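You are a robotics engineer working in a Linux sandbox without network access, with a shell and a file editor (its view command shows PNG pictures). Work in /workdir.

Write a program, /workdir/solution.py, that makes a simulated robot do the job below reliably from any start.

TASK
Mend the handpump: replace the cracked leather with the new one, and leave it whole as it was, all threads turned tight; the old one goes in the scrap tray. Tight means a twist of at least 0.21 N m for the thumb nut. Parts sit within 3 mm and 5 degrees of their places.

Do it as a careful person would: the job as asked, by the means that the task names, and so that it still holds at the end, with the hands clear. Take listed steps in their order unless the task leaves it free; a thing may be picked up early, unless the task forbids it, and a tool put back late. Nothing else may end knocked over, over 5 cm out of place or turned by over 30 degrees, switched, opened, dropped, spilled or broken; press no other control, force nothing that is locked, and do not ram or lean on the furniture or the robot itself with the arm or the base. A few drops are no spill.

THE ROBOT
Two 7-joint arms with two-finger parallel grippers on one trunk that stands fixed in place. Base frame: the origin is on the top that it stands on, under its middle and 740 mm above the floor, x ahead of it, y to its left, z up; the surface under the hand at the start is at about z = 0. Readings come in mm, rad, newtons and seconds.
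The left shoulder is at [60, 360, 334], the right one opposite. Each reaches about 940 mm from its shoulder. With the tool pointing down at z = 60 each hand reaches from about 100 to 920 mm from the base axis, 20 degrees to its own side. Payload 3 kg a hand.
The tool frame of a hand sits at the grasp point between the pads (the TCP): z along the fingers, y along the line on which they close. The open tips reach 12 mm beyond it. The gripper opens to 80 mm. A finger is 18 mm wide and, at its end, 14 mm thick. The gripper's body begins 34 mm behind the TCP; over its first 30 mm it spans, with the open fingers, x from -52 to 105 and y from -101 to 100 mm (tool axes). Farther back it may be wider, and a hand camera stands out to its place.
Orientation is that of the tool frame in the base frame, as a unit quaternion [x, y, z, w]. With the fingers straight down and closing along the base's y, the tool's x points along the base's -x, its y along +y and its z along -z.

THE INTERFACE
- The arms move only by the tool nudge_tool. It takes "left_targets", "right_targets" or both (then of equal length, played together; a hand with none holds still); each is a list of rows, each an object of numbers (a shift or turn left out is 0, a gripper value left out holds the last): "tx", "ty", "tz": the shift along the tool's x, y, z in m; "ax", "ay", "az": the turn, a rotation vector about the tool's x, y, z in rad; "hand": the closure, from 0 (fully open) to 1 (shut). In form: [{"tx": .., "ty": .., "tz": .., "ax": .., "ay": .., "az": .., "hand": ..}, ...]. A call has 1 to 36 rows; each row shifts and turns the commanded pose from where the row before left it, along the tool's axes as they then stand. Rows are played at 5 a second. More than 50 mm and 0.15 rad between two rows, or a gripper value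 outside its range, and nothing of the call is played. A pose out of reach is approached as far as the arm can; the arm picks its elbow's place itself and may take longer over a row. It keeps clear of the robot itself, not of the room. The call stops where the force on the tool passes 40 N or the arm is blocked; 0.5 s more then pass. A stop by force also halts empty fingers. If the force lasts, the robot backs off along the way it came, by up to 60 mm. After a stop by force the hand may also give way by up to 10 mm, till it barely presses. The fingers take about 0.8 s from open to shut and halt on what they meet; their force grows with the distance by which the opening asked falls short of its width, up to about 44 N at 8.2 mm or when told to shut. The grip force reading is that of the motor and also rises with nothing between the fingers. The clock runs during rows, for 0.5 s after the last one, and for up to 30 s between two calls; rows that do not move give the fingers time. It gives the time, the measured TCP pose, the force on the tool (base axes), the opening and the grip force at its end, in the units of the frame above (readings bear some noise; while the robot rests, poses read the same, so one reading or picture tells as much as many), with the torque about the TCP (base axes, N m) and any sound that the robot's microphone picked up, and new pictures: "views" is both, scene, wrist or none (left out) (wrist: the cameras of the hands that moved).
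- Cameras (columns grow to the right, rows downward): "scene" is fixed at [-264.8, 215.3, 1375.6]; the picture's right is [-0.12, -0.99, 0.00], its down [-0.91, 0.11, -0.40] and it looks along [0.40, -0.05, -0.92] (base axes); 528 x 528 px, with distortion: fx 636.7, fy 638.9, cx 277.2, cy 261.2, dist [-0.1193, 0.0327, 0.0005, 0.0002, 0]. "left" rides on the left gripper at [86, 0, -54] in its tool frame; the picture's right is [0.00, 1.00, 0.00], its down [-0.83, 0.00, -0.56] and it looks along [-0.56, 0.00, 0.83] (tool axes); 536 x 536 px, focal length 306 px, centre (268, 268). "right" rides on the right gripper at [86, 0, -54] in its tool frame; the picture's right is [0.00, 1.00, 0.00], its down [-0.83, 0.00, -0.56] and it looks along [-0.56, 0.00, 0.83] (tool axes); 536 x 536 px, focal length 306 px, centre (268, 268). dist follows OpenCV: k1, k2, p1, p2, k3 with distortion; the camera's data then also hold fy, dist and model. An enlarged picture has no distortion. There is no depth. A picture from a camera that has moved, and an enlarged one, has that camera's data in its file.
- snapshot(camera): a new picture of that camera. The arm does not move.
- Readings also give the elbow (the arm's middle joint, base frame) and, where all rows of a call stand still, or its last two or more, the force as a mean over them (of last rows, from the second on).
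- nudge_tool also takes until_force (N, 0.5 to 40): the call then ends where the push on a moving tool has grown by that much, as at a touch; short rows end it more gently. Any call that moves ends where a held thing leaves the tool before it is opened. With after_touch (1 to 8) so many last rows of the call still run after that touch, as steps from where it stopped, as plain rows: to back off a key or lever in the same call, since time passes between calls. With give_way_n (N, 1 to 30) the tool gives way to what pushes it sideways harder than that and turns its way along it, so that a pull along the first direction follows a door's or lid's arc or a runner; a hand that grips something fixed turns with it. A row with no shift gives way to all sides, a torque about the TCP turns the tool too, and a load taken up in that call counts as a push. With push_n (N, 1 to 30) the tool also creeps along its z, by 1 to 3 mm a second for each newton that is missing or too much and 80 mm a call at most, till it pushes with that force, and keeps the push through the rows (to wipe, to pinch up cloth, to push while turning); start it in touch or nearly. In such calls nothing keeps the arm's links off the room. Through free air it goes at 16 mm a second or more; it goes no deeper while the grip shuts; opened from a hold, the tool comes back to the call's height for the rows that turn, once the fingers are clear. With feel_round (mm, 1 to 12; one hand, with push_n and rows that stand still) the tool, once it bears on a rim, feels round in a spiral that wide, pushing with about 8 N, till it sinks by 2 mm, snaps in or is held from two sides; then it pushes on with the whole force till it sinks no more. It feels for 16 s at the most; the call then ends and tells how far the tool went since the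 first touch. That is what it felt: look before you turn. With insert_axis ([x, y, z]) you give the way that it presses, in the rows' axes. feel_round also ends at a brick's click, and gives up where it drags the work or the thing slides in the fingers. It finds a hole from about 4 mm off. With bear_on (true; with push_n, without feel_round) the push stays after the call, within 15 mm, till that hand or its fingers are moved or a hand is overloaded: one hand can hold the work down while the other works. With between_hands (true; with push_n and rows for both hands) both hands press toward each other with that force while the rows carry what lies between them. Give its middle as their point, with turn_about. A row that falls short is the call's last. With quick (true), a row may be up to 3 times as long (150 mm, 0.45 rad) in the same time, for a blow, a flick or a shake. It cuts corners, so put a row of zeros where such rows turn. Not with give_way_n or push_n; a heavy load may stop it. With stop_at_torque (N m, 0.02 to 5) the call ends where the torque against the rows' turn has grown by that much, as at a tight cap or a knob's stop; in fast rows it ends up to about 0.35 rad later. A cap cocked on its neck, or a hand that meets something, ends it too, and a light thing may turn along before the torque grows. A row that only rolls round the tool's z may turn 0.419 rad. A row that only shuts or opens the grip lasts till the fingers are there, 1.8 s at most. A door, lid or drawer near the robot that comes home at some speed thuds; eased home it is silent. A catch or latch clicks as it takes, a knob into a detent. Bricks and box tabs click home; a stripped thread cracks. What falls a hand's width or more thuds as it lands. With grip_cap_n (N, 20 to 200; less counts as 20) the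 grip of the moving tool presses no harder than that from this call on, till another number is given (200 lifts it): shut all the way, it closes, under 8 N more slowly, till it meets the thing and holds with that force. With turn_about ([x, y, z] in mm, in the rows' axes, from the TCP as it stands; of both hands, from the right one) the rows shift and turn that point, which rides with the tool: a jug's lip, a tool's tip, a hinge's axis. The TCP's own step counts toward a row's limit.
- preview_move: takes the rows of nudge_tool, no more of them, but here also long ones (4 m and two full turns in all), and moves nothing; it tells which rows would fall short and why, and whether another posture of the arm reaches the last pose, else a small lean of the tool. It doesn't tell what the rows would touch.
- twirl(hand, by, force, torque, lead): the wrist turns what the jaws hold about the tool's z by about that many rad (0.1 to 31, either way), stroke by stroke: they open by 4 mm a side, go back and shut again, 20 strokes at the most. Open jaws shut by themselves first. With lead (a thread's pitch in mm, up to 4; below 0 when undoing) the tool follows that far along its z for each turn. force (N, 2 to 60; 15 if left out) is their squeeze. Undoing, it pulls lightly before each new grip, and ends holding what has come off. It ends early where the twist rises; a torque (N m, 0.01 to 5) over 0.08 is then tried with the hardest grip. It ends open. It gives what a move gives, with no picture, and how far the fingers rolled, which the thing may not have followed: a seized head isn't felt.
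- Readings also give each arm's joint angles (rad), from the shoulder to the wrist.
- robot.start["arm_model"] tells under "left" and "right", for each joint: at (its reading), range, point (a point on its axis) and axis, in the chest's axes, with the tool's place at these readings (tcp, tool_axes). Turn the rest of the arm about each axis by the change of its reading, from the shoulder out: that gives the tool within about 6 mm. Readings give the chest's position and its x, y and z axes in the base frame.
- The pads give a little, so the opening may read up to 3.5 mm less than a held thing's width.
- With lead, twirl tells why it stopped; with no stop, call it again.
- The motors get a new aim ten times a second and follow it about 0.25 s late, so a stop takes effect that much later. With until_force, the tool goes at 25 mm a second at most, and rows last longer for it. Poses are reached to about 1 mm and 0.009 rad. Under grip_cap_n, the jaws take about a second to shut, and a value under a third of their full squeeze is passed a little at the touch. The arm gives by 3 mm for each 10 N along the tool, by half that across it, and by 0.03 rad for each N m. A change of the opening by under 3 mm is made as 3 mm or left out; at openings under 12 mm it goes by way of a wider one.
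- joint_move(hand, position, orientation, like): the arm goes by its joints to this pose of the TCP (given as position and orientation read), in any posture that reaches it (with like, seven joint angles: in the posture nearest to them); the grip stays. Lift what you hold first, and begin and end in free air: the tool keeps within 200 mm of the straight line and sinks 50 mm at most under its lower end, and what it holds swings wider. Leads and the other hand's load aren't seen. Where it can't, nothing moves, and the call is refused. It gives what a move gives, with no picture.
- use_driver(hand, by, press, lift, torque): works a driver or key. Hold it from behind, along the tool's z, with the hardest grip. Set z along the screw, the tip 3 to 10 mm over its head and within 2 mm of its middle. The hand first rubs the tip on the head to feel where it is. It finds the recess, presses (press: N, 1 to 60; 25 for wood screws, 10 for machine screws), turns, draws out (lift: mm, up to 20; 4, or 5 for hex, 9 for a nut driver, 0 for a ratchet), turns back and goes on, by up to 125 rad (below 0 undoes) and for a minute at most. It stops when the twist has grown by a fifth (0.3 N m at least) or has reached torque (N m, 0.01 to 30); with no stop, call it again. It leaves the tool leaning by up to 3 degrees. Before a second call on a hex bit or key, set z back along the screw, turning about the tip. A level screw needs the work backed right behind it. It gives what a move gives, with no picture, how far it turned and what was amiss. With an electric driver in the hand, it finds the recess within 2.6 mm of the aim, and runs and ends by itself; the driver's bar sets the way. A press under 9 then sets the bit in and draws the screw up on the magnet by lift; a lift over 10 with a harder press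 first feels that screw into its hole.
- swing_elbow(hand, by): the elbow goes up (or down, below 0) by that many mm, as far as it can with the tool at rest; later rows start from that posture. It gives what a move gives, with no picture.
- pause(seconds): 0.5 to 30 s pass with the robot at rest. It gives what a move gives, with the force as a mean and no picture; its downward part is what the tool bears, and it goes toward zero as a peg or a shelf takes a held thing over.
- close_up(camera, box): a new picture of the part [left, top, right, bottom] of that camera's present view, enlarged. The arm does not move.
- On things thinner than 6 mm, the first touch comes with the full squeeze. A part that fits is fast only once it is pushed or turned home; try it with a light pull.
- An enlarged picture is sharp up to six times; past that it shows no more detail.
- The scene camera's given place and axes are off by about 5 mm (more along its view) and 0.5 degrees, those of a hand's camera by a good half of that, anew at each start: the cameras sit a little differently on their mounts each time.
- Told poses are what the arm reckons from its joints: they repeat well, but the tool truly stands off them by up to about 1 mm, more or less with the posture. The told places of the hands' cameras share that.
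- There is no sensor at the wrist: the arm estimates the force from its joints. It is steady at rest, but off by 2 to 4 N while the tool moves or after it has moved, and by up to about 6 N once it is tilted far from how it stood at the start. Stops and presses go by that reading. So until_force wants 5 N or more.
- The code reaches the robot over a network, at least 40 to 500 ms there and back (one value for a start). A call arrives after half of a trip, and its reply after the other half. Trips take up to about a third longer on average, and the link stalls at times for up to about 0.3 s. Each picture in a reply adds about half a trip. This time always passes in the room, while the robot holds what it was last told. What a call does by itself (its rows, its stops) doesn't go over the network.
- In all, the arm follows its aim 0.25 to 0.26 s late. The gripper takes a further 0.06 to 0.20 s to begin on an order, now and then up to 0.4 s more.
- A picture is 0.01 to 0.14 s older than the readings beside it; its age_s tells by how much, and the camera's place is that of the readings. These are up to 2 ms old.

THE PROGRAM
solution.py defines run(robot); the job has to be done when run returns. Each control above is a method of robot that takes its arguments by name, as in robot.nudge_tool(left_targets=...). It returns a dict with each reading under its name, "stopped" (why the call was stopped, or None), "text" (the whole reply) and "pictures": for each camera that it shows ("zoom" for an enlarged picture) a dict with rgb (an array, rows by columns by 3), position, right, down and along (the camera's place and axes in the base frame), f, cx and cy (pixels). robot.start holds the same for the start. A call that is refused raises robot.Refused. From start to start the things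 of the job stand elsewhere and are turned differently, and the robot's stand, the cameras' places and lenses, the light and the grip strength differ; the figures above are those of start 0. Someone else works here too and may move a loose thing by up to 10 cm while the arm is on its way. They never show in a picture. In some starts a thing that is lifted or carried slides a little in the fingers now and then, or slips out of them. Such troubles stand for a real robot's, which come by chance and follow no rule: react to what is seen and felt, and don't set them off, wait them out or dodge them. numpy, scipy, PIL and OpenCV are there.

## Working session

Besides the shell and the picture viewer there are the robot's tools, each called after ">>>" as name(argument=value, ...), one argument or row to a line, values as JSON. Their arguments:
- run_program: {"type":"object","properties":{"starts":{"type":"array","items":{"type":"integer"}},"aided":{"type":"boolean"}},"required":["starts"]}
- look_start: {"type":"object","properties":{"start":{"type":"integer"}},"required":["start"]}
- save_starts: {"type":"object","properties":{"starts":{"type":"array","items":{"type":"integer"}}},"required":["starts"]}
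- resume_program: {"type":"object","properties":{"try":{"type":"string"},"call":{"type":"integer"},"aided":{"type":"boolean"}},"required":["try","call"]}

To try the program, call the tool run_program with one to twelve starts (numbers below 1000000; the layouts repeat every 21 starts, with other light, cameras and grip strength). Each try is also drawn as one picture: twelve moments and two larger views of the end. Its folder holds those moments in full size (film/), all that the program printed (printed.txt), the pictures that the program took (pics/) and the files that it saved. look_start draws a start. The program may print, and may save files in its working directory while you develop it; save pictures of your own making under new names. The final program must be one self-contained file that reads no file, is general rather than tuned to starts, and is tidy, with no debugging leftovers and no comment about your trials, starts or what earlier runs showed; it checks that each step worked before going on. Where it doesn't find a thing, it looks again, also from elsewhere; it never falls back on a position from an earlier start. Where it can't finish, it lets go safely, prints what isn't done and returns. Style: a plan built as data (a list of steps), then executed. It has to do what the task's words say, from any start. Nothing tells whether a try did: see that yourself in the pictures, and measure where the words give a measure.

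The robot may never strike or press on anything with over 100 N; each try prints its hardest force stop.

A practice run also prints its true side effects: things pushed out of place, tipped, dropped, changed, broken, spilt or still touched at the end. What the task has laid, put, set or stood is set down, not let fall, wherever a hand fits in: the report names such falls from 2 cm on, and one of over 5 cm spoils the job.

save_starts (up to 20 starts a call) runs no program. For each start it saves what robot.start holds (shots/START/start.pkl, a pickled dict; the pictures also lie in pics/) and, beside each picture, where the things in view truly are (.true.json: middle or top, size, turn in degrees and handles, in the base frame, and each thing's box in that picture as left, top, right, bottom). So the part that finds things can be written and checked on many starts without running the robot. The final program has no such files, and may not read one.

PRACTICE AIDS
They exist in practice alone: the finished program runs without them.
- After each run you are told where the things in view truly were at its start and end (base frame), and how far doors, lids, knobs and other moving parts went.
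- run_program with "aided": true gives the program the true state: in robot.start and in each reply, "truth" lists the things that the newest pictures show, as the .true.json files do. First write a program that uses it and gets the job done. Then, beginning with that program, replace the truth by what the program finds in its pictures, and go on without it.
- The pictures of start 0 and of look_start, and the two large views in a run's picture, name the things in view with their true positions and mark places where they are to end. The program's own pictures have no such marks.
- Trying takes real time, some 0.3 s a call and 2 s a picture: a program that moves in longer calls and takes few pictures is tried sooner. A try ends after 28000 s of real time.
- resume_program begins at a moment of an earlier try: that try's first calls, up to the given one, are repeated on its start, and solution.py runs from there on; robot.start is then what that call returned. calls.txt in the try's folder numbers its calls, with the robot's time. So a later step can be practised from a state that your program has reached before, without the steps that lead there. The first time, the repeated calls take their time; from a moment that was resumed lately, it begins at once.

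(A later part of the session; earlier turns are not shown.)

```bash
cd /workdir; cat src/g_scene.py src/d_things.py
```

```text
# ---------------------------------------------------------------------------------- what is where

FOUND, SURE = .55, .7
NUT_LIES = [(0., 0.), (180., 0.)] + [(tilt, yaw) for tilt in (51., 90.) for yaw in range(0, 360, 45)]


def best(fits, guess=None):
    return max(fits, key=lambda found: found.evidence, default=Fit(guess, 0, 0))


def settled(solids, poses, points):
    """The poses let down from the height of the studs till one of the points meets the bench or a solid."""
    spots = riding(poses, np.array(points, float))
    corner = spots[..., :2].min((0, 1))
    cells = np.rint((spots[..., :2] - corner) / 4).astype(int)
    grid = corner + 4 * np.moveaxis(np.indices(cells.max((0, 1)) + 1), 0, -1)
    tops = np.max([z * (solids.distance(np.insert(grid, 2, z, axis=2)) < 1.6) for z in np.arange(4., 100., 4.)], 0)
    poses = poses.copy()
    poses[:, 2, 3] += (tops[cells[..., 0], cells[..., 1]] - spots[..., 2]).max(1)
    return poses


class Scene:
    """The arms and the things: `at` holds their poses, `lost` those that have to be searched for,
    `dropped` those that fell or toppled, and `felt` the places at which the studs were felt."""

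    def __init__(self, robot):
        self.arms = [Arm(robot, side) for side in SIDES]
        self.at, self.felt = {}, {}
        self.lost, self.dropped = set(), set()

    def seat(self, name):
        return self.at['base'] @ SEATS[name]

    def rests_on_studs(self, name):
        """The pose of a thing that is put over the studs and let go."""
        return pose(THREAD * (THINGS[name][0] is NUT) * UP) @ self.seat(name)

    def on_studs(self, name, T):
        off = inverse(self.seat(name)) @ T
        return np.linalg.norm(off[:2, 3]) < 10 and -3 < off[2, 3] < THREAD + 3 and tilt_of(T) < ASKEW

    def seated(self, name):
        return name in SEATS and name in self.at and name not in self.lost and self.on_studs(name, self.at[name])

    def note_stud(self, name, place):
        """Set the base, and what sits on it, by the places at which its studs were felt."""
        self.felt[name] = np.r_[place[:2], 0.]
        if len(self.felt) == 2:
            line = self.felt['right nut'] - self.felt['left nut']
            change = level(*sum(self.felt.values()) / 2, np.degrees(np.arctan2(line[1], line[0]))) @ inverse(self.at['base'])
        else:
            change = pose((self.felt[name] - self.seat(name)[:3, 3]) * [1, 1, 0])
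        for part in [part for part in self.at if self.seated(part)] + ['base']:
            self.at[part] = change @ self.at[part]

    def solids(self, *but, swell=0.):
        return MAST + [s for name, T in self.at.items() if name not in but for s in placed(T, THINGS[name][0].solids, swell)]

    def screens(self, *but):
        return self.solids(*but) + [s for arm in self.arms for s in foot_solids(arm.chain.points[0, 1])]

    # Going about

    def room(self, arm, opening, but=None, more=(), leeway=0.):
        other = self.arms[arm is self.arms[0]]
        robot = [*mast_fence(leeway), *foot_fence(other.chain.points[0, 1], leeway),
                 *placed(np.eye(4), other.chain.solids(other.joints), 13. - leeway / 2)]
        leaflet = (placed(self.at['leaflet'], LEAFLET.solids, 14. - leeway / 2) if 'leaflet' in self.at
                   else [block((140, -2000, 0), (2000, 2000, 275))])
        return Room(arm.chain, [BENCH, *WALLS, *robot, *leaflet, *more, *self.solids(but, 'leaflet', swell=3.)], opening, leeway)

    def travel(self, arm, posture):
        """Take an arm to a posture; where the robot goes otherwise than planned, plan anew by way of a freer one."""
        room = self.room(arm, arm.width)
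        for attempt in range(6):
            before = arm.joints
            if arm.travel(room.path(before, posture)):
                return
            if attempt or np.abs(arm.joints - before).max() < .01:
                arm.travel(room.path(arm.joints, room.freest(arm.joints + RANDOM.normal(0, .25, (60, 7)))))
        raise Trouble(f'the {arm.side} arm does not get there')

    def rest(self, posture):
        for arm in sorted(self.arms, key=lambda arm: arm.pose[2, 3]):
            if max(apart(arm.pose, arm.chain.shape(posture)[0][0])) > 4:
                self.travel(arm, posture)

    # Seeing

    def fit_standing(self, views, name, guess, wider=1.):
        """A thing's pose at the height and tilt of the guess, by the view that shows it best."""
        kind, foot = THINGS[name][0], level(*guess[:3, 3])
        spin = 0. if kind is NUT and abs(guess[2, 2]) > .99 else 25. if kind is NUT else 5. * wider
        pivot = inverse(guess) @ foot
        fits = [fit([view], about(kind, pivot), foot, (6 * wider, 6 * wider, 0, 0, 0, spin), (5, 5, .01, .01, .01, .01 + spin),
                    self.screens(name)) for view in views]
        good = [found for found in fits if found.evidence > 0] or [best(fits, foot)]
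        return Fit(best(good).pose @ inverse(pivot), sum(f.found for f in good), sum(f.missed for f in good))

    def fit_thing(self, views, name, guess, wider=1.):
        """Refine a thing's pose.  What has fallen may lie askew, and a nut in any of its stable ways."""
        kind = THINGS[name][0]
        if kind is NUT and name in self.dropped and not self.on_studs(name, guess):
            return best(self.fit_standing(views, name, footing(guess) @ level(0, 0, 0, yaw) @ lying(tilt), wider)
                        for tilt, yaw in NUT_LIES)
        if kind is NUT or tilt_of(guess) < ASKEW:
            return self.fit_standing(views, name, guess, wider)
        return fit(views, kind, guess, wider * np.array([6, 6, 6, 10, 6, 6]), (6, 6, 6, 10, 6, 6), self.screens(name))

    def examine(self, arms, name, guess, wider=1.):
        """Fit a thing in enlarged pictures; of the new leather, also tell which way its hinge points."""
        points = apply(guess, THINGS[name][0].edges(1e6 * UP)[:, :3])
        centre = (points.min(0) + points.max(0)) / 2
        radius = np.linalg.norm(points - centre, axis=1).max() + 16 * wider
        views = list(filter(None, (arm.look(centre, radius) for arm in arms)))
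        found = self.fit_thing(views, name, guess, wider)
        if name == 'new leather' and sum(hinge_side(view, found.pose) for view in views) < -.05:
            return found._replace(pose=found.pose @ level(0, 0, 0, 180))
        return found

    def fallen_poses(self, name, views):
        """The likeliest poses of a fallen thing that lies on or against something near where it fell."""
        kind, above = THINGS[name][0], level(*self.at[name][:2, 3], 30)
        changes = RANDOM.uniform(-1, 1, (60000, 6)) * [130, 130, 0, 0, 0, 90 * (kind is not NUT)]
        tilts = RANDOM.normal(0, 1, (60000, 6)) * [0, 0, 0, 24, 14, 0] * (kind is not NUT)
        poses = nudged(above, changes) @ nudged(np.eye(4), tilts.clip(-50, 50))
        poses = settled(Solids(self.screens(name)), poses, [(0, 0, 0)] if kind is NUT else PLATE[0][::3])
        scores = sum(Probe(view, kind, above, []).contrast(poses, 6.) for view in views)
        chosen = []
        for T in poses[np.argsort(-scores)[:400]]:
            if all(np.abs(apply(T, PLATE[0]) - apply(other, PLATE[0])).max() > 18 for other in chosen):
                chosen.append(T)
        return chosen[:4 if kind is NUT else 12]

    def seek(self, name, arms, views):
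        """Search the whole bench for a thing."""
        kind = THINGS[name][0]
        known, inner = Solids(self.screens(name)), kind.edges(1e6 * UP)[:, :3] * [.85, .85, 1] + UP
        guesses = [T for T in search(views, kind, (-120, -560), (620, 640), 0.)
                   if (known.distance(apply(T, inner)) > 0).mean() > .95][:6]
        if name in SEATS:
            guesses = [settled(known, T[None], [(0, 0, 0)])[0] for T in guesses]
        if name in self.at:
            guesses += [self.at[name]]
        if name in self.dropped:
            guesses += [self.rests_on_studs(name)] + ([] if kind is PUMP else self.fallen_poses(name, views))
        rough = [(self.fit_standing if kind is NUT else self.fit_thing)(views, name, T, 1.5) for T in guesses]
        rough = sorted((found for found in rough if found.share > .35), key=lambda found: -found.evidence)
        found = best(self.examine(arms, name, found.pose) for found in rough[:3])
        if found.share < FOUND or found.evidence < 10:
            return False
        self.note_pose(name, found.pose)
        self.lost.discard(name)
        return True

    def note_pose(self, name, T):
        """Note where a thing was seen; if it sits on the studs, they tell that better than a picture."""
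        if name in SEATS and self.on_studs(name, T):
            turned = THINGS[name][0] is not NUT and abs(wrap(yaw_of(T) - yaw_of(self.seat(name)))) > 90
            T = self.at[name] if self.seated(name) else self.rests_on_studs(name) @ level(0, 0, 0, 180 * turned)
        self.at[name] = T

    def still_there(self, name, views):
        found = self.fit_standing(views, name, self.at[name])
        if found.missed and (found.share < SURE or THINGS[name][0] is NUT):
            found = self.examine(self.arms, name, self.at[name])
        if found.share > FOUND:
            self.note_pose(name, found.pose)
        return found.share > FOUND or not found.missed

    def survey(self, names):
        """Check from the resting arms that things are where they were, and search for those that are not."""
        self.rest(LOOKOUT)
        views = [arm.look() for arm in self.arms]
        self.lost.update(name for name in names if name not in self.at)
        for name in sorted(names, key=lambda name: name in self.lost):
            if name not in self.lost and self.still_there(name, views):
                continue
            if not self.seek(name, self.arms, views) and name in self.lost and not self.look_around(name):
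                raise Trouble(f'the {name} is not to be seen')

    def look_around(self, name):
        """Search for a thing from other places over the bench."""
        for arm, sign in zip(self.arms, (1, -1)):
            for x, y in ((290, 100), (200, 20), (440, 150), (420, 380)):
                Q, _ = self.room(arm, arm.width).postures(np.array([stance((x, sign * y, 400), 180, -25)]), 20)
                if len(Q):
                    self.travel(arm, Q[awkwardness(Q).argmin()])
                    if self.seek(name, [arm], [arm.look()]):
                        self.rest(LOOKOUT)
                        return True
            self.rest(LOOKOUT)
        return False

    def see_held(self, arm, name, held, view):
        """The pose of a held thing in the tool's frame as the view shows it, or `held` if it does not."""
        kind, hold = THINGS[name]
        jaws = level(*arm.pose[:3, 3], arm.stance[3])
        pivot = inverse(arm.pose @ held) @ jaws
        shape = squashed(about(kind, pivot), arm.width) if hold is LEATHER_HOLD else about(kind, pivot)
        free = np.array([.5, .5, 1, 0, 0, 0] if kind is NUT else 6 * [1])
        slack = .01 + free * [2, .7, 1.5, 1, 3, 2]
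        kept = fit([view], shape, jaws, free * [1.5, .5, 1.5, 0, 2, 2], slack, self.screens(name))
        slid = best(fit([view], shape, pose(-depth * UP) @ jaws, free * [6, 1, 4, 2, 12, 12], 2.5 * slack, self.screens(name))
                    for depth in (0, 7, 14))
        found = slid if slid.evidence > kept.evidence + 8 else kept
        return inverse(arm.pose) @ found.pose @ inverse(pivot) if found.share > SURE else held

    def see_base(self, arm, name, held, view):
        """The base as a view shows it that also shows the held thing, so that the errors of both cancel."""
        screens = self.screens(name, 'base') + placed(arm.pose @ held, THINGS[name][0].solids)
        found = fit([view], BASE, self.at['base'], (2, 2, 0, 0, 0, 0), (1.5, 1.5, .3, .01, .01, .5), screens)
        return found.pose if found.share > SURE and found.found > 20 else self.at['base']


# -------------------------------------------------------------------------------------- the things

# Each thing has its origin under its middle.  The x of the base, the pump and the leathers runs
# from stud to stud; their y points to the pump's lever and to the hinge of the leather's flap.
STUDS = (-62., 62.)
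LEATHER_SEAT, PUMP_SEAT, NUT_SEAT, STUD_TOP, TRAY_FLOOR = 70., 74., 79., 95., 4.
THREAD = 7.5
PLATE = hull([(62, 0, 15.5), (0, 0, 30), (-62, 0, 15.5), (0, 0, 30)], 6.)
FLANGE = hull([(61.9, 0, 15.1), (0, 0, 30.2), (-61.9, 0, 15.1), (0, 0, 30.2)], 4.5)
BOARD = rectangle(100, 60, 2., 10.)
TRAY_RIM = rectangle(100, 55, 9., 10.)
SHEET = pose((0, -29, 132), turn('x', -27))

# solids: what it fills; balls: the same for a carried thing; period: the turn that leaves its
# outline the same; margin: how far on either side of an edge the coarse search compares colours.
Kind = namedtuple('Kind', 'edges solids balls period margin', defaults=((), (), 180., 6.))


def about(kind, pivot):
    """The same kind of thing with its origin at `pivot`."""
    back = inverse(pivot)

    def edges(eye):
        rows = kind.edges(apply(pivot, eye))
        return np.c_[apply(back, rows[:, :3]), rows[:, 3:6] @ pivot[:3, :3], rows[:, 6:9] @ pivot[:3, :3], rows[:, 9]]
    return Kind(edges, placed(back, kind.solids))


def narrowing(width):
    """The share by which all of a leather narrows between jaws that hold its knob at this width."""
    return max(0., 1 - width / 21.1)


def squashed(leather, width):
    """A leather as it looks in jaws that close along y."""
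    scale = np.array([1, 1 - narrowing(width), 1])

    def edges(eye):
        rows = leather.edges(eye / scale)
        return edge_rows(rows[:, :3] * scale, rows[:, 3:6], rows[:, 6:9], ANY)
    return Kind(edges, leather.solids[-1:])


def lying(tilt):
    """The pose of a nut that is tipped over by an angle, with its head over the origin."""
    axes = turn('y', tilt)
    return pose((-14 * axes[0, 2], 0, -(np.array([(8.3, 0, 0), (14, 0, 7), (14, 0, 21)]) @ axes[2]).min()), axes)


def footing(T):
    """The level pose under a nut that lies at T."""
    return T @ inverse(lying(tilt_of(T)))


def plate_solids(low, high):
    flank = [Solid(level(i * 28.9, j * 8.2, (low + high) / 2, -i * j * 13.5), np.array([31, 14, (high - low) / 2]), 0., 0.)
             for i in (1, -1) for j in (1, -1)]
    return flank + [block((-77.5, -15.5, low), (77.5, 15.5, high), 15.5), post(0, 0, 30, low, high)]


def base_edges(eye):
    bolts = [silhouette(circle(i * 88, j * 47.5, 4.6, 8), 24, 28, eye, DARK) for i in (1, -1) for j in (1, -1)]
    studs = [flanks((x, 0, 81), (x, 0, 92), 4., eye, ANY) for x in STUDS]
    return np.concatenate([silhouette(BOARD, 0, 22, eye, WARM), *bolts, *studs])


def pump_edges(eye):
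    holes = [hole(x, 4.4, 5, ANY) for x in STUDS]
    return np.concatenate([silhouette(FLANGE, 0, 5.1, eye, BRASS), *holes,
                           silhouette(circle(0, 0, 26.2, 24), 105.5, 116.6, eye, BRASS),
                           flanks((0, 0, 15), (0, 0, 90), 22.1, eye, BRASS, 10),
                           flanks((0, 0, 145), (0, 48, 149.6), 3.9, eye, ANY),
                           flanks((0, 56, 150.3), (0, 97, 154.3), 7.6, eye, ANY),
                           flanks((0, -30, 88.4), (0, -62, 89.7), 7.6, eye, BRASS)])


def leather_edges(tone):
    def edges(eye):
        holes = [hole(x, 5., 4, ANY) for x in STUDS]
        return np.concatenate([silhouette(PLATE, 0, 4, eye, tone), *holes,
                               silhouette(circle(0, 0, 11., 16), 4, 21, eye, ANY, (False, True))])
    return edges


def hinge_side(view, T):
    """Above 0 if a leather's flap has its hinge toward y: the dark cut is then on the other side."""
    darkness = []
    for middle in (90, 270):
        points, normals = circle(0, 0, 19.7, 12, middle - 24, middle + 24)
        line = apply(T, points[:, None] + np.linspace(-4, 4, 33)[:, None] * normals[:, None] + 4 * UP)
        seen = view.sees(line[:, 16] + UP, placed(T, LEATHER_SOLIDS))
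        profile = bilinear(view.channels[..., 0].copy(), view.project(line))[seen]
        darkness.append(np.median(np.median(profile, 1) - profile.min(1)) if seen.sum() > 3 else .2)
    return darkness[1] - darkness[0]


def nut_edges(eye):
    head, collar = circle(0, 0, 14.1, 28), circle(0, 0, 8.3, 18)
    rows = [silhouette(head, 7, 21, eye, DARK), flanks((0, 0, 9), (0, 0, 19), 14.4, eye, DARK, 5),
            silhouette(collar, 0, 7, eye, ANY, (True, False)), flanks((0, 0, 1.5), (0, 0, 5.5), 8.3, eye, ANY, 3)]
    if not 0 < eye[2] < 21:
        (points, normals), z = (head, 21) if eye[2] > 0 else (collar, 0)
        near = ((eye - points) * normals).sum(1) > 0
        rows += [rim((points[near], normals[near]), z, ANY, 0.), hole(0, 4.2, z, ANY)]
    return np.concatenate(rows)


def tray_edges(eye):
    return silhouette(TRAY_RIM, 0, 32, eye, RED)


def leaflet_edges(_):
    """Three sides of the sheet, and the outlines of three boards that are printed on it."""
    lines = [(LIGHT, (-210, 149), (-210, -149), (210, -149), (210, 149)),
             (DARK, (77, -52), (77, -124), (192, -124), (192, -52), (77, -52)),
             (DARK, (-192, 53), (-106, 22), (-71, 50)), (DARK, (-44, -114), (18, -135), (43, -113))]
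    rows = []
    for tone, *corners in lines:
        corners = apply(SHEET, [(x, 0, z) for x, z in corners])
        for a, b in zip(corners, corners[1:]):
            rows.append(segment(a, b, np.cross(SHEET[:3, 1], b - a), tone, int(np.linalg.norm(b - a) / 12) + 3)[1:-1])
    return np.concatenate(rows)


def finger_edges(width):
    def edges(_):
        rows = []
        for s in (1, -1):
            def at(x, y, z):
                return x, s * (width / 2 + y), z
            rows += [segment(at(9, 2.5, 8.3), at(9, 8, 8.3), (1, 0, 1), ANY),
                     segment(at(-9, 2, -6.15), at(-9, 8, -6.15), (-1, 0, -1), ANY),
                     segment(at(9, 9, 6.5), at(9, 9, -4.5), (0, s, 0), DARK, 12),
                     segment(at(6, 8.3, -6.3), at(-7, 8.3, -6.3), (0, s, 0), DARK, 12),
                     segment(at(9, 14.15, 6.5), at(9, 14.15, -4.5), (0, s, 0), ANY)]
        return np.concatenate(rows)
    return edges


def hand_solids(width):
    """What of a hand stands in its own camera's way."""
    half = width / 2
    pads = [block((-9.5, s * (half + 7) - 7.7, -7), (9.5, s * (half + 7) + 7.7, 9)) for s in (1, -1)]
    fingers = [rod((0, s * (half + 11), -6), (0, s * (half + 34), -40), 12.5) for s in (1, -1)]
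    return pads + fingers + [block((-22, -100, -90), (20, 100, -36))]


PLATE_BALLS = [(x, 0, 6, r) for x, r in ((-62, 18), (-35, 24), (0, 31), (35, 24), (62, 18))]
LEATHER_SOLIDS = plate_solids(0, 4) + [post(0, 0, 11, 4, 22)]

BASE = Kind(base_edges, [block((-100, -60, 0), (100, 60, 22.5)), post(0, 0, 36, 22, 34), post(0, 0, 25, 24, 62),
                         *plate_solids(60, 70), *[post(x, 0, 4, 70, STUD_TOP) for x in STUDS]], margin=8.)
PUMP = Kind(pump_edges,
            plate_solids(0, 5) + [post(0, 0, 22.5, 5, 105), post(0, 0, 26.3, 104, 117), post(0, 0, 18, 117, 124),
                                  block((-5, -8, 115), (5, 24, 148)), rod((0, -8, 144), (0, 54, 150), 4.),
                                  rod((0, 52, 150), (0, 101, 155), 8.), rod((0, 0, 89), (0, -74, 90), 8.),
                                  rod((0, -66, 90), (0, -73, 60), 8.5)],
            PLATE_BALLS + [(0, 0, z, 29) for z in (35, 70, 105)] + [(0, y, 140 + .15 * y, 16) for y in (0, 30, 60, 90)]
            + [(0, -45, 86, 14), (0, -70, 76, 20)], 360.)
NEW_LEATHER = Kind(leather_edges(WARM), LEATHER_SOLIDS, PLATE_BALLS)
OLD_LEATHER = Kind(leather_edges(DARK), LEATHER_SOLIDS, PLATE_BALLS)
NUT = Kind(nut_edges, [post(0, 0, 8.3, 0, 7), post(0, 0, 14, 7, 21)], [(0, 0, 11, 18)], 1., 5.)
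ASSEMBLY = [BASE, about(PUMP, level(0, 0, -PUMP_SEAT)), *[about(NUT, level(x, 0, -NUT_SEAT)) for x in STUDS]]
HANDPUMP = Kind(lambda eye: np.concatenate([part.edges(eye) for part in ASSEMBLY]),
                [s for part in ASSEMBLY for s in part.solids], period=360., margin=7.)
TRAY = Kind(tray_edges, [block((-100, -55, 0), (100, 55, TRAY_FLOOR), 9.)]
            + [block((-95, s * 53.5 - 1.5, 0), (95, s * 53.5 + 1.5, 32)) for s in (1, -1)]
            + [block((s * 98.5 - 1.5, -50, 0), (s * 98.5 + 1.5, 50, 32)) for s in (1, -1)], margin=8.)
LEAFLET = Kind(leaflet_edges, [*placed(SHEET, [block((-210, 1, -149), (210, 4, 149))]), block((-210, -25, 0), (210, 97, 130))],
               period=360., margin=9.)

BENCH = block((-2000, -2000, -500), (2000, 2000, 0))
WALLS = [block((595, -2000, 0), (1500, 2000, 2000)), block((-2000, -1500, 0), (2000, -545, 2000))]
MAST = [post(0, 0, 46, 0, 85), block((-100, -26, 84), (74, 26, 110)), rod((-8, 0, 100), (-190, 0, 860), 20),
        block((-260, -110, 800), (-50, 110, 1000))]


def foot_solids(y):
    return [block((-95, y - 97, 0), (134, y + 97, 25), 45), block((-85, y - 80, 0), (128, y + 80, 90), 55),
            post(60, y, 62, 0, 300)]


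def mast_fence(leeway):
    """About the room round the mast that the robot keeps its elbows out of."""
    return [rod((-56, 0, 300), (-190, 0, 860), 45. - 2 * leeway)]


def foot_fence(y, leeway):
    """About the room round an arm's foot that the robot keeps its hands out of."""
    *blocks, pillar = foot_solids(y)
    return placed(np.eye(4), blocks, 18. - leeway) + [pillar, post(60, y, 67, 0, 180)._replace(swell=30. - leeway)]
```

```bash
cd /workdir; cat src/e_arms.py
```

```text
# ---------------------------------------------------------------------------------------- the arms

HAND_BALLS = np.array([(x, y, -46, 14) for x in (-10, 12) for y in np.linspace(-89, 89, 11)]
                      + [(0, y, z, 28) for y in np.linspace(-77, 77, 6) for z in (-62, -80)]
                      + [(x, y, z, 10) for x in (-44, -30) for y in (-10, 10) for z in (-50, -64)]
                      + [(0, 0, -95, 38), (0, 0, -130, 53), (60, 0, -127, 33), (55, 0, -82, 18)]
                      + [(88, y, -54, 23) for y in (-6, 6)], float)
# The postures in which an arm overlooks the bench, and in which it is out of the other's way.
LOOKOUT = np.array([.15, -.66, -.13, 2.31, .26, 1.99, .03])
PARKED = np.array([0., -.66, 0., 1.72, 0., 2.15, 0.])
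LINK_MARGIN, JOINT_MARGIN, FARTHEST_BACK = 8., .06, -1.35


def finger_balls(width):
    finger = (3, 7, 6, 7), (-3, 7, 6, 7), (0, 9, -3, 10), (0, 13, -13, 11), (0, 22, -27, 13)
    return np.array([(x, s * (width / 2 + y), z, r) for s in (1, -1) for x, y, z, r in finger])


class Chain:
    """The kinematics of one arm for many postures at once, with balls that cover its links."""

    def __init__(self, start, side):
        model, chest = start['arm_model'][side], np.array(start['chest position'])
        self.home = np.array(model['at'])
        self.low, self.high = np.array(model['range']).T
        self.low[1] = max(self.low[1], FARTHEST_BACK)
        self.points, self.axes = np.array(model['point']) + chest, unit(model['axis'])
        self.tool = pose(model['tcp'] + chest, Rotation.from_matrix(np.array(model['tool_axes']).T).as_matrix())
        self.cross = np.array([np.cross(np.eye(3), a) for a in self.axes])
        shoulder, _, _, elbow, wrist, _, flange = self.points
        upper, down = unit(self.points[2] - shoulder), self.tool[:3, 2]
        fore = self.axes[4] * np.sign(self.axes[4] @ (wrist - elbow))
        aside = self.axes[5] * (1 if side == 'right' else -1)
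        flange = flange + down * ((wrist - flange) @ down)
        balls = [(0, shoulder + k * self.axes[1], 58) for k in (-70, 0, 70)]
        balls += [(link, shoulder + k * upper, 60) for link, k in ((1, 110), (1, 170), (2, 220), (2, 265))]
        balls += [(2, elbow + k * self.axes[3], 57) for k in (-55, 0, 55)]
        balls += [(3, wrist - k * fore, 58) for k in (320, 280, 230)]
        balls += [(4, wrist - k * fore + off * aside, r) for k, off, r in
                  ((185, 40, 48), (140, 75, 34), (100, 82, 34), (55, 82, 40), (0, 80, 50), (0, 35, 50))]
        balls += [(5, wrist - 5 * aside, 50), (5, (wrist + flange) / 2, 48)]
        balls += [(5, flange + k * down, 48) for k in (-35, 0, 35)]
        self.link, self.centres, self.radii = (np.array(part) for part in zip(*balls))

    def links(self, Q):
        change = (np.atleast_2d(Q) - self.home)[..., None, None]
        own = np.eye(3) + np.sin(change) * self.cross + (1 - np.cos(change)) * (self.cross @ self.cross)
        turns, shifts = [np.tile(np.eye(3), (len(own), 1, 1))], [np.zeros((len(own), 3))]
        for i in range(7):
            turns.append(turns[-1] @ own[:, i])
            shifts.append(shifts[-1] + (turns[-2] - turns[-1]) @ self.points[i])
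        return np.stack(turns[1:], 1), np.stack(shifts[1:], 1)

    def shape(self, Q):
        """The poses of the tool and the centres of the links' balls."""
        turns, shifts = self.links(Q)
        last = np.tile(np.eye(4), (len(turns), 1, 1))
        last[:, :3, :3], last[:, :3, 3] = turns[:, 6], shifts[:, 6]
        return last @ self.tool, np.einsum('nbij,bj->nbi', turns[:, self.link], self.centres) + shifts[:, self.link]

    def solve(self, Q, T, rounds):
        """The least changes of the postures Q that reach the poses T, and which of them arrive."""
        for done in range(rounds + 1):
            turns, shifts = self.links(Q)
            place = turns[:, 6] @ self.tool[:3, 3] + shifts[:, 6]
            twist = T[..., :3, :3] @ (turns[:, 6] @ self.tool[:3, :3]).transpose(0, 2, 1)
            error = np.c_[(T[..., :3, 3] - place) / 250, Rotation.from_matrix(twist).as_rotvec()]
            if done == rounds:
                return Q, np.linalg.norm(error, axis=1) < 2e-3
            axes = np.einsum('nkij,kj->nki', turns, self.axes)
            levers = place[:, None] - np.einsum('nkij,kj->nki', turns, self.points) - shifts
            columns = np.concatenate([np.cross(axes, levers) / 250, axes], 2)
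            step = (columns @ np.linalg.solve(columns.transpose(0, 2, 1) @ columns + 1e-4 * np.eye(6), error[..., None]))[..., 0]
            step /= np.maximum(1, 2 * np.abs(step).max(1, keepdims=True))
            Q = np.clip(Q + step, self.low + (rounds > 5) * .2, self.high - (rounds > 5) * .2)

    def solids(self, q):
        (tool,), (centres,) = self.shape(q)
        hand = placed(tool, [block((-55, -102, -150), (110, 102, 12), 40.)])
        return hand + [ball(c, r) for c, r in zip(centres, self.radii)]


class Room:
    """What one arm, with its jaws at some opening, has to keep clear of."""

    def __init__(self, chain, solids, opening, leeway):
        self.chain = chain
        self.solids, self.foot = Solids(solids), Solids(foot_fence(chain.points[0, 1], leeway))
        self.hand = np.r_[HAND_BALLS, finger_balls(opening)]
        self.pads = self.hand[:, 2] > -5

    def hand_gaps(self, T):
        gaps = self.solids.distance(riding(T, self.hand)) - self.hand[:, 3]
        return np.c_[gaps[:, self.pads].min(1), gaps[:, ~self.pads].min(1)]

    def hand_fits(self, stances):
        return self.hand_gaps(tool_pose(stances)).min(1) > 0

    def gaps(self, Q, load=None):
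        """Per posture, the clearances of pads, hand, links, own foot, own body, each joint and the load's balls."""
        chain = self.chain
        T, centres = chain.shape(Q)
        near, moving, far = chain.link <= 1, chain.link >= 1, chain.link >= 4
        outer = np.concatenate([centres[:, far], riding(T, self.hand)], 1), np.r_[chain.radii[far], self.hand[:, 3]]
        gaps = [*self.hand_gaps(T).T, self.solids.distance(centres[:, moving]) - chain.radii[moving] - LINK_MARGIN,
                self.foot.distance(outer[0]) - outer[1],
                np.linalg.norm(outer[0][:, :, None] - centres[:, None, near], axis=3) - outer[1][:, None] - chain.radii[near],
                *(100 * (np.minimum(Q - chain.low, chain.high - Q) - JOINT_MARGIN)).T]
        if load is not None:
            spots = riding(T, load)
            gaps += [np.minimum(self.solids.distance(spots), self.foot.distance(spots) + 12) - load[..., 3],
                     np.linalg.norm(spots[:, :, None] - centres[:, None], axis=3) - load[..., 3:] - chain.radii]
        return np.array([g.reshape(len(T), -1).min(1) for g in gaps]).T

    def gap(self, Q, load=None):
        """The least clearance in each posture; the pads have to come close to things, so theirs counts fourfold."""
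        gaps = self.gaps(Q, load)
        return np.minimum(4 * gaps[:, 0], gaps[:, 1:].min(1))

    def freest(self, Q):
        return Q[np.minimum(self.gaps(Q).min(1), 60).argmax()]

    def postures(self, stances, tries):
        """Clear postures that reach the stances, and the index of the stance of each."""
        index = np.repeat(np.arange(len(stances)), tries)
        seeds = RANDOM.uniform(self.chain.low, self.chain.high, (len(index), 7))
        seeds[::2, :6] = LOOKOUT[:6] + RANDOM.normal(0, .6, seeds[::2, :6].shape)
        Q, arrived = self.chain.solve(seeds, tool_pose(stances[index]), 24)
        if arrived.any():
            arrived[arrived] = self.gap(Q[arrived]) > 0
        return Q[arrived], index[arrived]

    def follow(self, Q, ways, loads=None):
        """Track each way from its posture as the arm would: the last postures and the least clearances."""
        Q, gap = Q.copy(), np.full(len(Q), 50.)
        for leg in range(ways.shape[1] - 1):
            for stances in between(ways[:, leg], ways[:, leg + 1], 25., 10.) if len(Q) else ():
                live = np.flatnonzero(gap > 0)
                if len(live):
                    after, arrived = self.chain.solve(Q[live], tool_pose(stances[live]), 3)
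                    smooth = arrived & (np.abs(after - Q[live]).max(1) < .4)
                    room = self.gap(after, None if loads is None else loads[live])
                    Q[live], gap[live] = after, np.where(smooth, np.minimum(gap[live], room), -1.)
        return Q, gap

    def path(self, start, goal):
        """Postures from start to goal, between which the arm can go by its joints."""
        ends = np.array([start, goal])
        least, wanted = self.gaps(ends) - 1.5, np.array([1, 1, 1.3, .7, .7] + 7 * [.8])

        def line(a, b):
            return np.linspace(a, b, 2 + int(np.abs(b - a).max() / .02))[1:]

        def clear(Q):
            away = np.abs(Q[:, None] - ends).max(2, keepdims=True)
            return (self.gaps(Q) >= np.minimum((least + 2 * margin * wanted * away).min(1), margin * wanted)).all(1)

        def grow(tree, towards):
            branch = min(tree, key=lambda nodes: np.linalg.norm(nodes[-1] - towards))
            whole = line(branch[-1], towards)
            for Q in np.array_split(whole, 1 + len(whole) // 15):
                free = clear(Q).cumprod().sum()
                if free > 3 or free == len(Q):
                    branch = branch + [Q[-1 if free == len(Q) else free - 3]]
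                    tree.append(branch)
                if free < len(Q):
                    return branch, False
            return branch, True

        trees = [[start]], [[goal]]
        for count, margin in enumerate(np.linspace(32., 8., 1200)):
            tree = trees[count % 2]
            centres = start + RANDOM.random() * (goal - start), PARKED, *[tree[i][-1] for i in RANDOM.integers(len(tree), size=3)]
            samples = centres[count % 5] + RANDOM.normal(0, RANDOM.uniform(.1, .6), (12, 7))
            grown, _ = grow(tree, self.freest(samples) if count else goal)
            joined, met = grow(trees[1 - count % 2], grown[-1])
            if met:
                nodes = (grown + joined[::-1])[::-1 if count % 2 else 1]
                kept = [0]
                while kept[-1] < len(nodes) - 1:
                    kept.append(next((j for j in range(len(nodes) - 1, kept[-1] + 1, -1)
                                      if clear(line(nodes[kept[-1]], nodes[j])).all()), kept[-1] + 1))
                return [nodes[i] for i in kept]
        raise Trouble('there is no clear path for the arm')


class Arm:
    """One arm with its camera.  `aim` is the commanded pose, from which the rows of a move count,
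    and `shunned` holds the stances at which something went wrong."""

    def __init__(self, robot, side):
        self.robot, self.side, self.reading = robot, side, robot.start
        self.chain = Chain(robot.start, side)
        self.aim, self.stance, self.shunned = self.pose, stance_of(self.pose), []
        self.mount = inverse(self.pose) @ told_camera(robot.start['pictures'][side])

    def read(self, name):
        return np.array(self.reading[f'{self.side}_{name}'], float)

    @property
    def pose(self):
        return pose(self.read('position'), Rotation.from_quat(self.read('orientation')).as_matrix())

    @property
    def joints(self):
        return self.read('joint angles')

    @property
    def width(self):
        return float(self.read('gripper_width'))

    def dislike(self, stances):
        """An extra cost for stances like the shunned ones."""
        off = stances[..., None, :] - np.reshape(self.shunned, (-1, 5))
        off[..., 3] = wrap(off[..., 3])
        return 3 * np.exp(-((off / [40, 40, 40, 25, 25]) ** 2).sum(-1)).sum(-1)

    def forget_aim(self):
        self.aim, self.stance = self.pose, stance_of(self.pose, self.stance[3])

    def ask(self, control, **arguments):
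        try:
            return getattr(self.robot, control)(**arguments)
        except self.robot.Refused as why:
            raise Trouble(f'{control} was refused: {why}') from None

    def pause(self, seconds=.5):
        self.reading = self.ask('pause', seconds=seconds)

    def rows(self, way, step, swing):
        """The rows for a way: stances to pass, and numbers, which are openings of the jaws.

        The robot keeps four decimals of a row, so each row makes up for the rounding of the last.
        """
        rows, aim, at = [], self.aim, self.stance
        for item in way:
            if np.isscalar(item):
                rows.append({'hand': float(np.clip(1 - item / 80, 0, 1))})
                continue
            for at in between(at, item, step, swing):
                change = inverse(aim) @ tool_pose(at)
                values = np.r_[change[:3, 3] / 1000, Rotation.from_matrix(change[:3, :3]).as_rotvec()].round(4)
                aim = aim @ pose(1000 * values[:3], Rotation.from_rotvec(values[3:]).as_matrix())
                rows.append(dict(zip(('tx', 'ty', 'tz', 'ax', 'ay', 'az'), values.tolist())))
        return rows, aim, at

    def move(self, way, step=25., swing=8., **options):
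        """Follow a way; tells why the arm stopped short of its end, if it did."""
        rows, self.aim, self.stance = self.rows(way, step, swing)
        for first in range(0, len(rows), 36):
            self.reading = self.ask('nudge_tool', **{f'{self.side}_targets': rows[first:first + 36]}, **options)
            why = self.reading['stopped'] or ('out of reach' in self.reading['text'] and 'out of reach')
            if why:
                self.forget_aim()
                return why
        return None

    def go(self, way, **options):
        why = self.move(way, **options)
        if why:
            raise Trouble(f'the {self.side} arm stopped: {why}')

    def feel(self, target, force, step=2.):
        """Go straight and slowly towards a stance; tells whether something was met on the way."""
        line, aimed = unit((target - self.stance)[:3]), target
        why = self.move([target], step=step, until_force=force)
        if why and 'was asked' not in why:
            raise Trouble(f'the {self.side} arm stopped: {why}')
        if why:
            self.stance = shifted(aimed, line * (line @ (self.pose[:3, 3] - aimed[:3])))
            self.aim = tool_pose(self.stance)
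        return bool(why)

    def lower(self, target, depth=5.):
        """Feel down to a stance and a little beyond; tells how far above it something bore the hand."""
        for force in (8., 13.):
            if not self.feel(raised(target, -depth), force) or self.pose[2, 3] < target[2] + 3:
                break
        return self.pose[2, 3] - target[2]

    def reaches(self, way):
        rows = self.rows(way, 200., 30.)[0][:36]
        return 'every row is in reach' in self.ask('preview_move', **{f'{self.side}_targets': rows})['text']

    def travel(self, path):
        """Go by the joints through postures, in hops short enough to be made as they are planned.

        Tells whether the tool arrived; the robot may decline a hop, or end it in a posture of its own.
        """
        planned = path[0]
        for a, b in zip(path, path[1:]):
            tools = self.chain.shape(np.linspace(a, b, 20))[0]
            length = np.linalg.norm(np.diff(tools[:, :3, 3], axis=0), axis=1).sum()
            for q in np.linspace(a, b, 2 + int(max(length / 280, np.abs(b - a).max() / 1.3)))[1:]:
                if np.abs(self.joints - planned).max() > .12:
                    return False
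                T, planned = self.chain.shape(q)[0][0], q
                try:
                    self.reading = self.ask('joint_move', hand=self.side, position=T[:3, 3].tolist(), like=q.tolist(),
                                            orientation=Rotation.from_matrix(T[:3, :3]).as_quat().tolist())
                except Trouble:
                    return False
                self.aim, self.stance = T, stance_of(T)
                if self.reading['stopped']:
                    self.forget_aim()
                    raise Trouble(f"the {self.side} arm stopped: {self.reading['stopped']}")
        return True

    def look(self, centre=None, radius=0.):
        """A view of all that the camera sees, or an enlarged one of a ball; None if that is out of sight."""
        if centre is None:
            picture = self.ask('snapshot', camera=self.side)['pictures'][self.side]
        else:
            whole = self.robot.start['pictures'][self.side]
            x, y, depth = apply(inverse(self.pose @ self.mount), centre)
            size = whole['rgb'].shape[0]
            middle = np.array([whole['cx'], whole['cy']]) + whole['f'] * np.array([x, y]) / max(depth, 1.)
            if middle.min() < 0 or middle.max() > size:
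                return None
            half = int(np.clip(whole['f'] * radius * np.linalg.norm([x, y, depth]) / depth ** 2, size / 12, size / 2))
            corner = np.clip(middle - half, 0, size - 2 * half).astype(int)
            picture = self.ask('close_up', camera=self.side, box=[*corner.tolist(), *(corner + 2 * half).tolist()])['pictures']['zoom']
        return View(picture, self.pose @ self.mount, placed(self.pose, hand_solids(self.width)))

    def calibrate(self):
        """Find how the camera truly sits, from where it sees the open fingers."""
        self.go([80., 80.])
        view = self.look()
        view.screens = []
        found = fit([view], Kind(finger_edges(80.)), self.pose, (10, 10, 10, 0, 0, 0), (3, 3, 3, .3, .3, .3))
        if found.share < .7:
            raise Trouble(f'the {self.side} camera does not see its fingers')
        self.mount = inverse(found.pose) @ view.camera

    def true_camera(self, seen, true):
        """Turn the camera about the TCP, so that it sees a far point where that truly is."""
        seen, true = apply(inverse(self.pose), [seen, true])
        self.mount = pose(axes=Rotation.align_vectors([true], [seen])[0].as_matrix()) @ self.mount
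```

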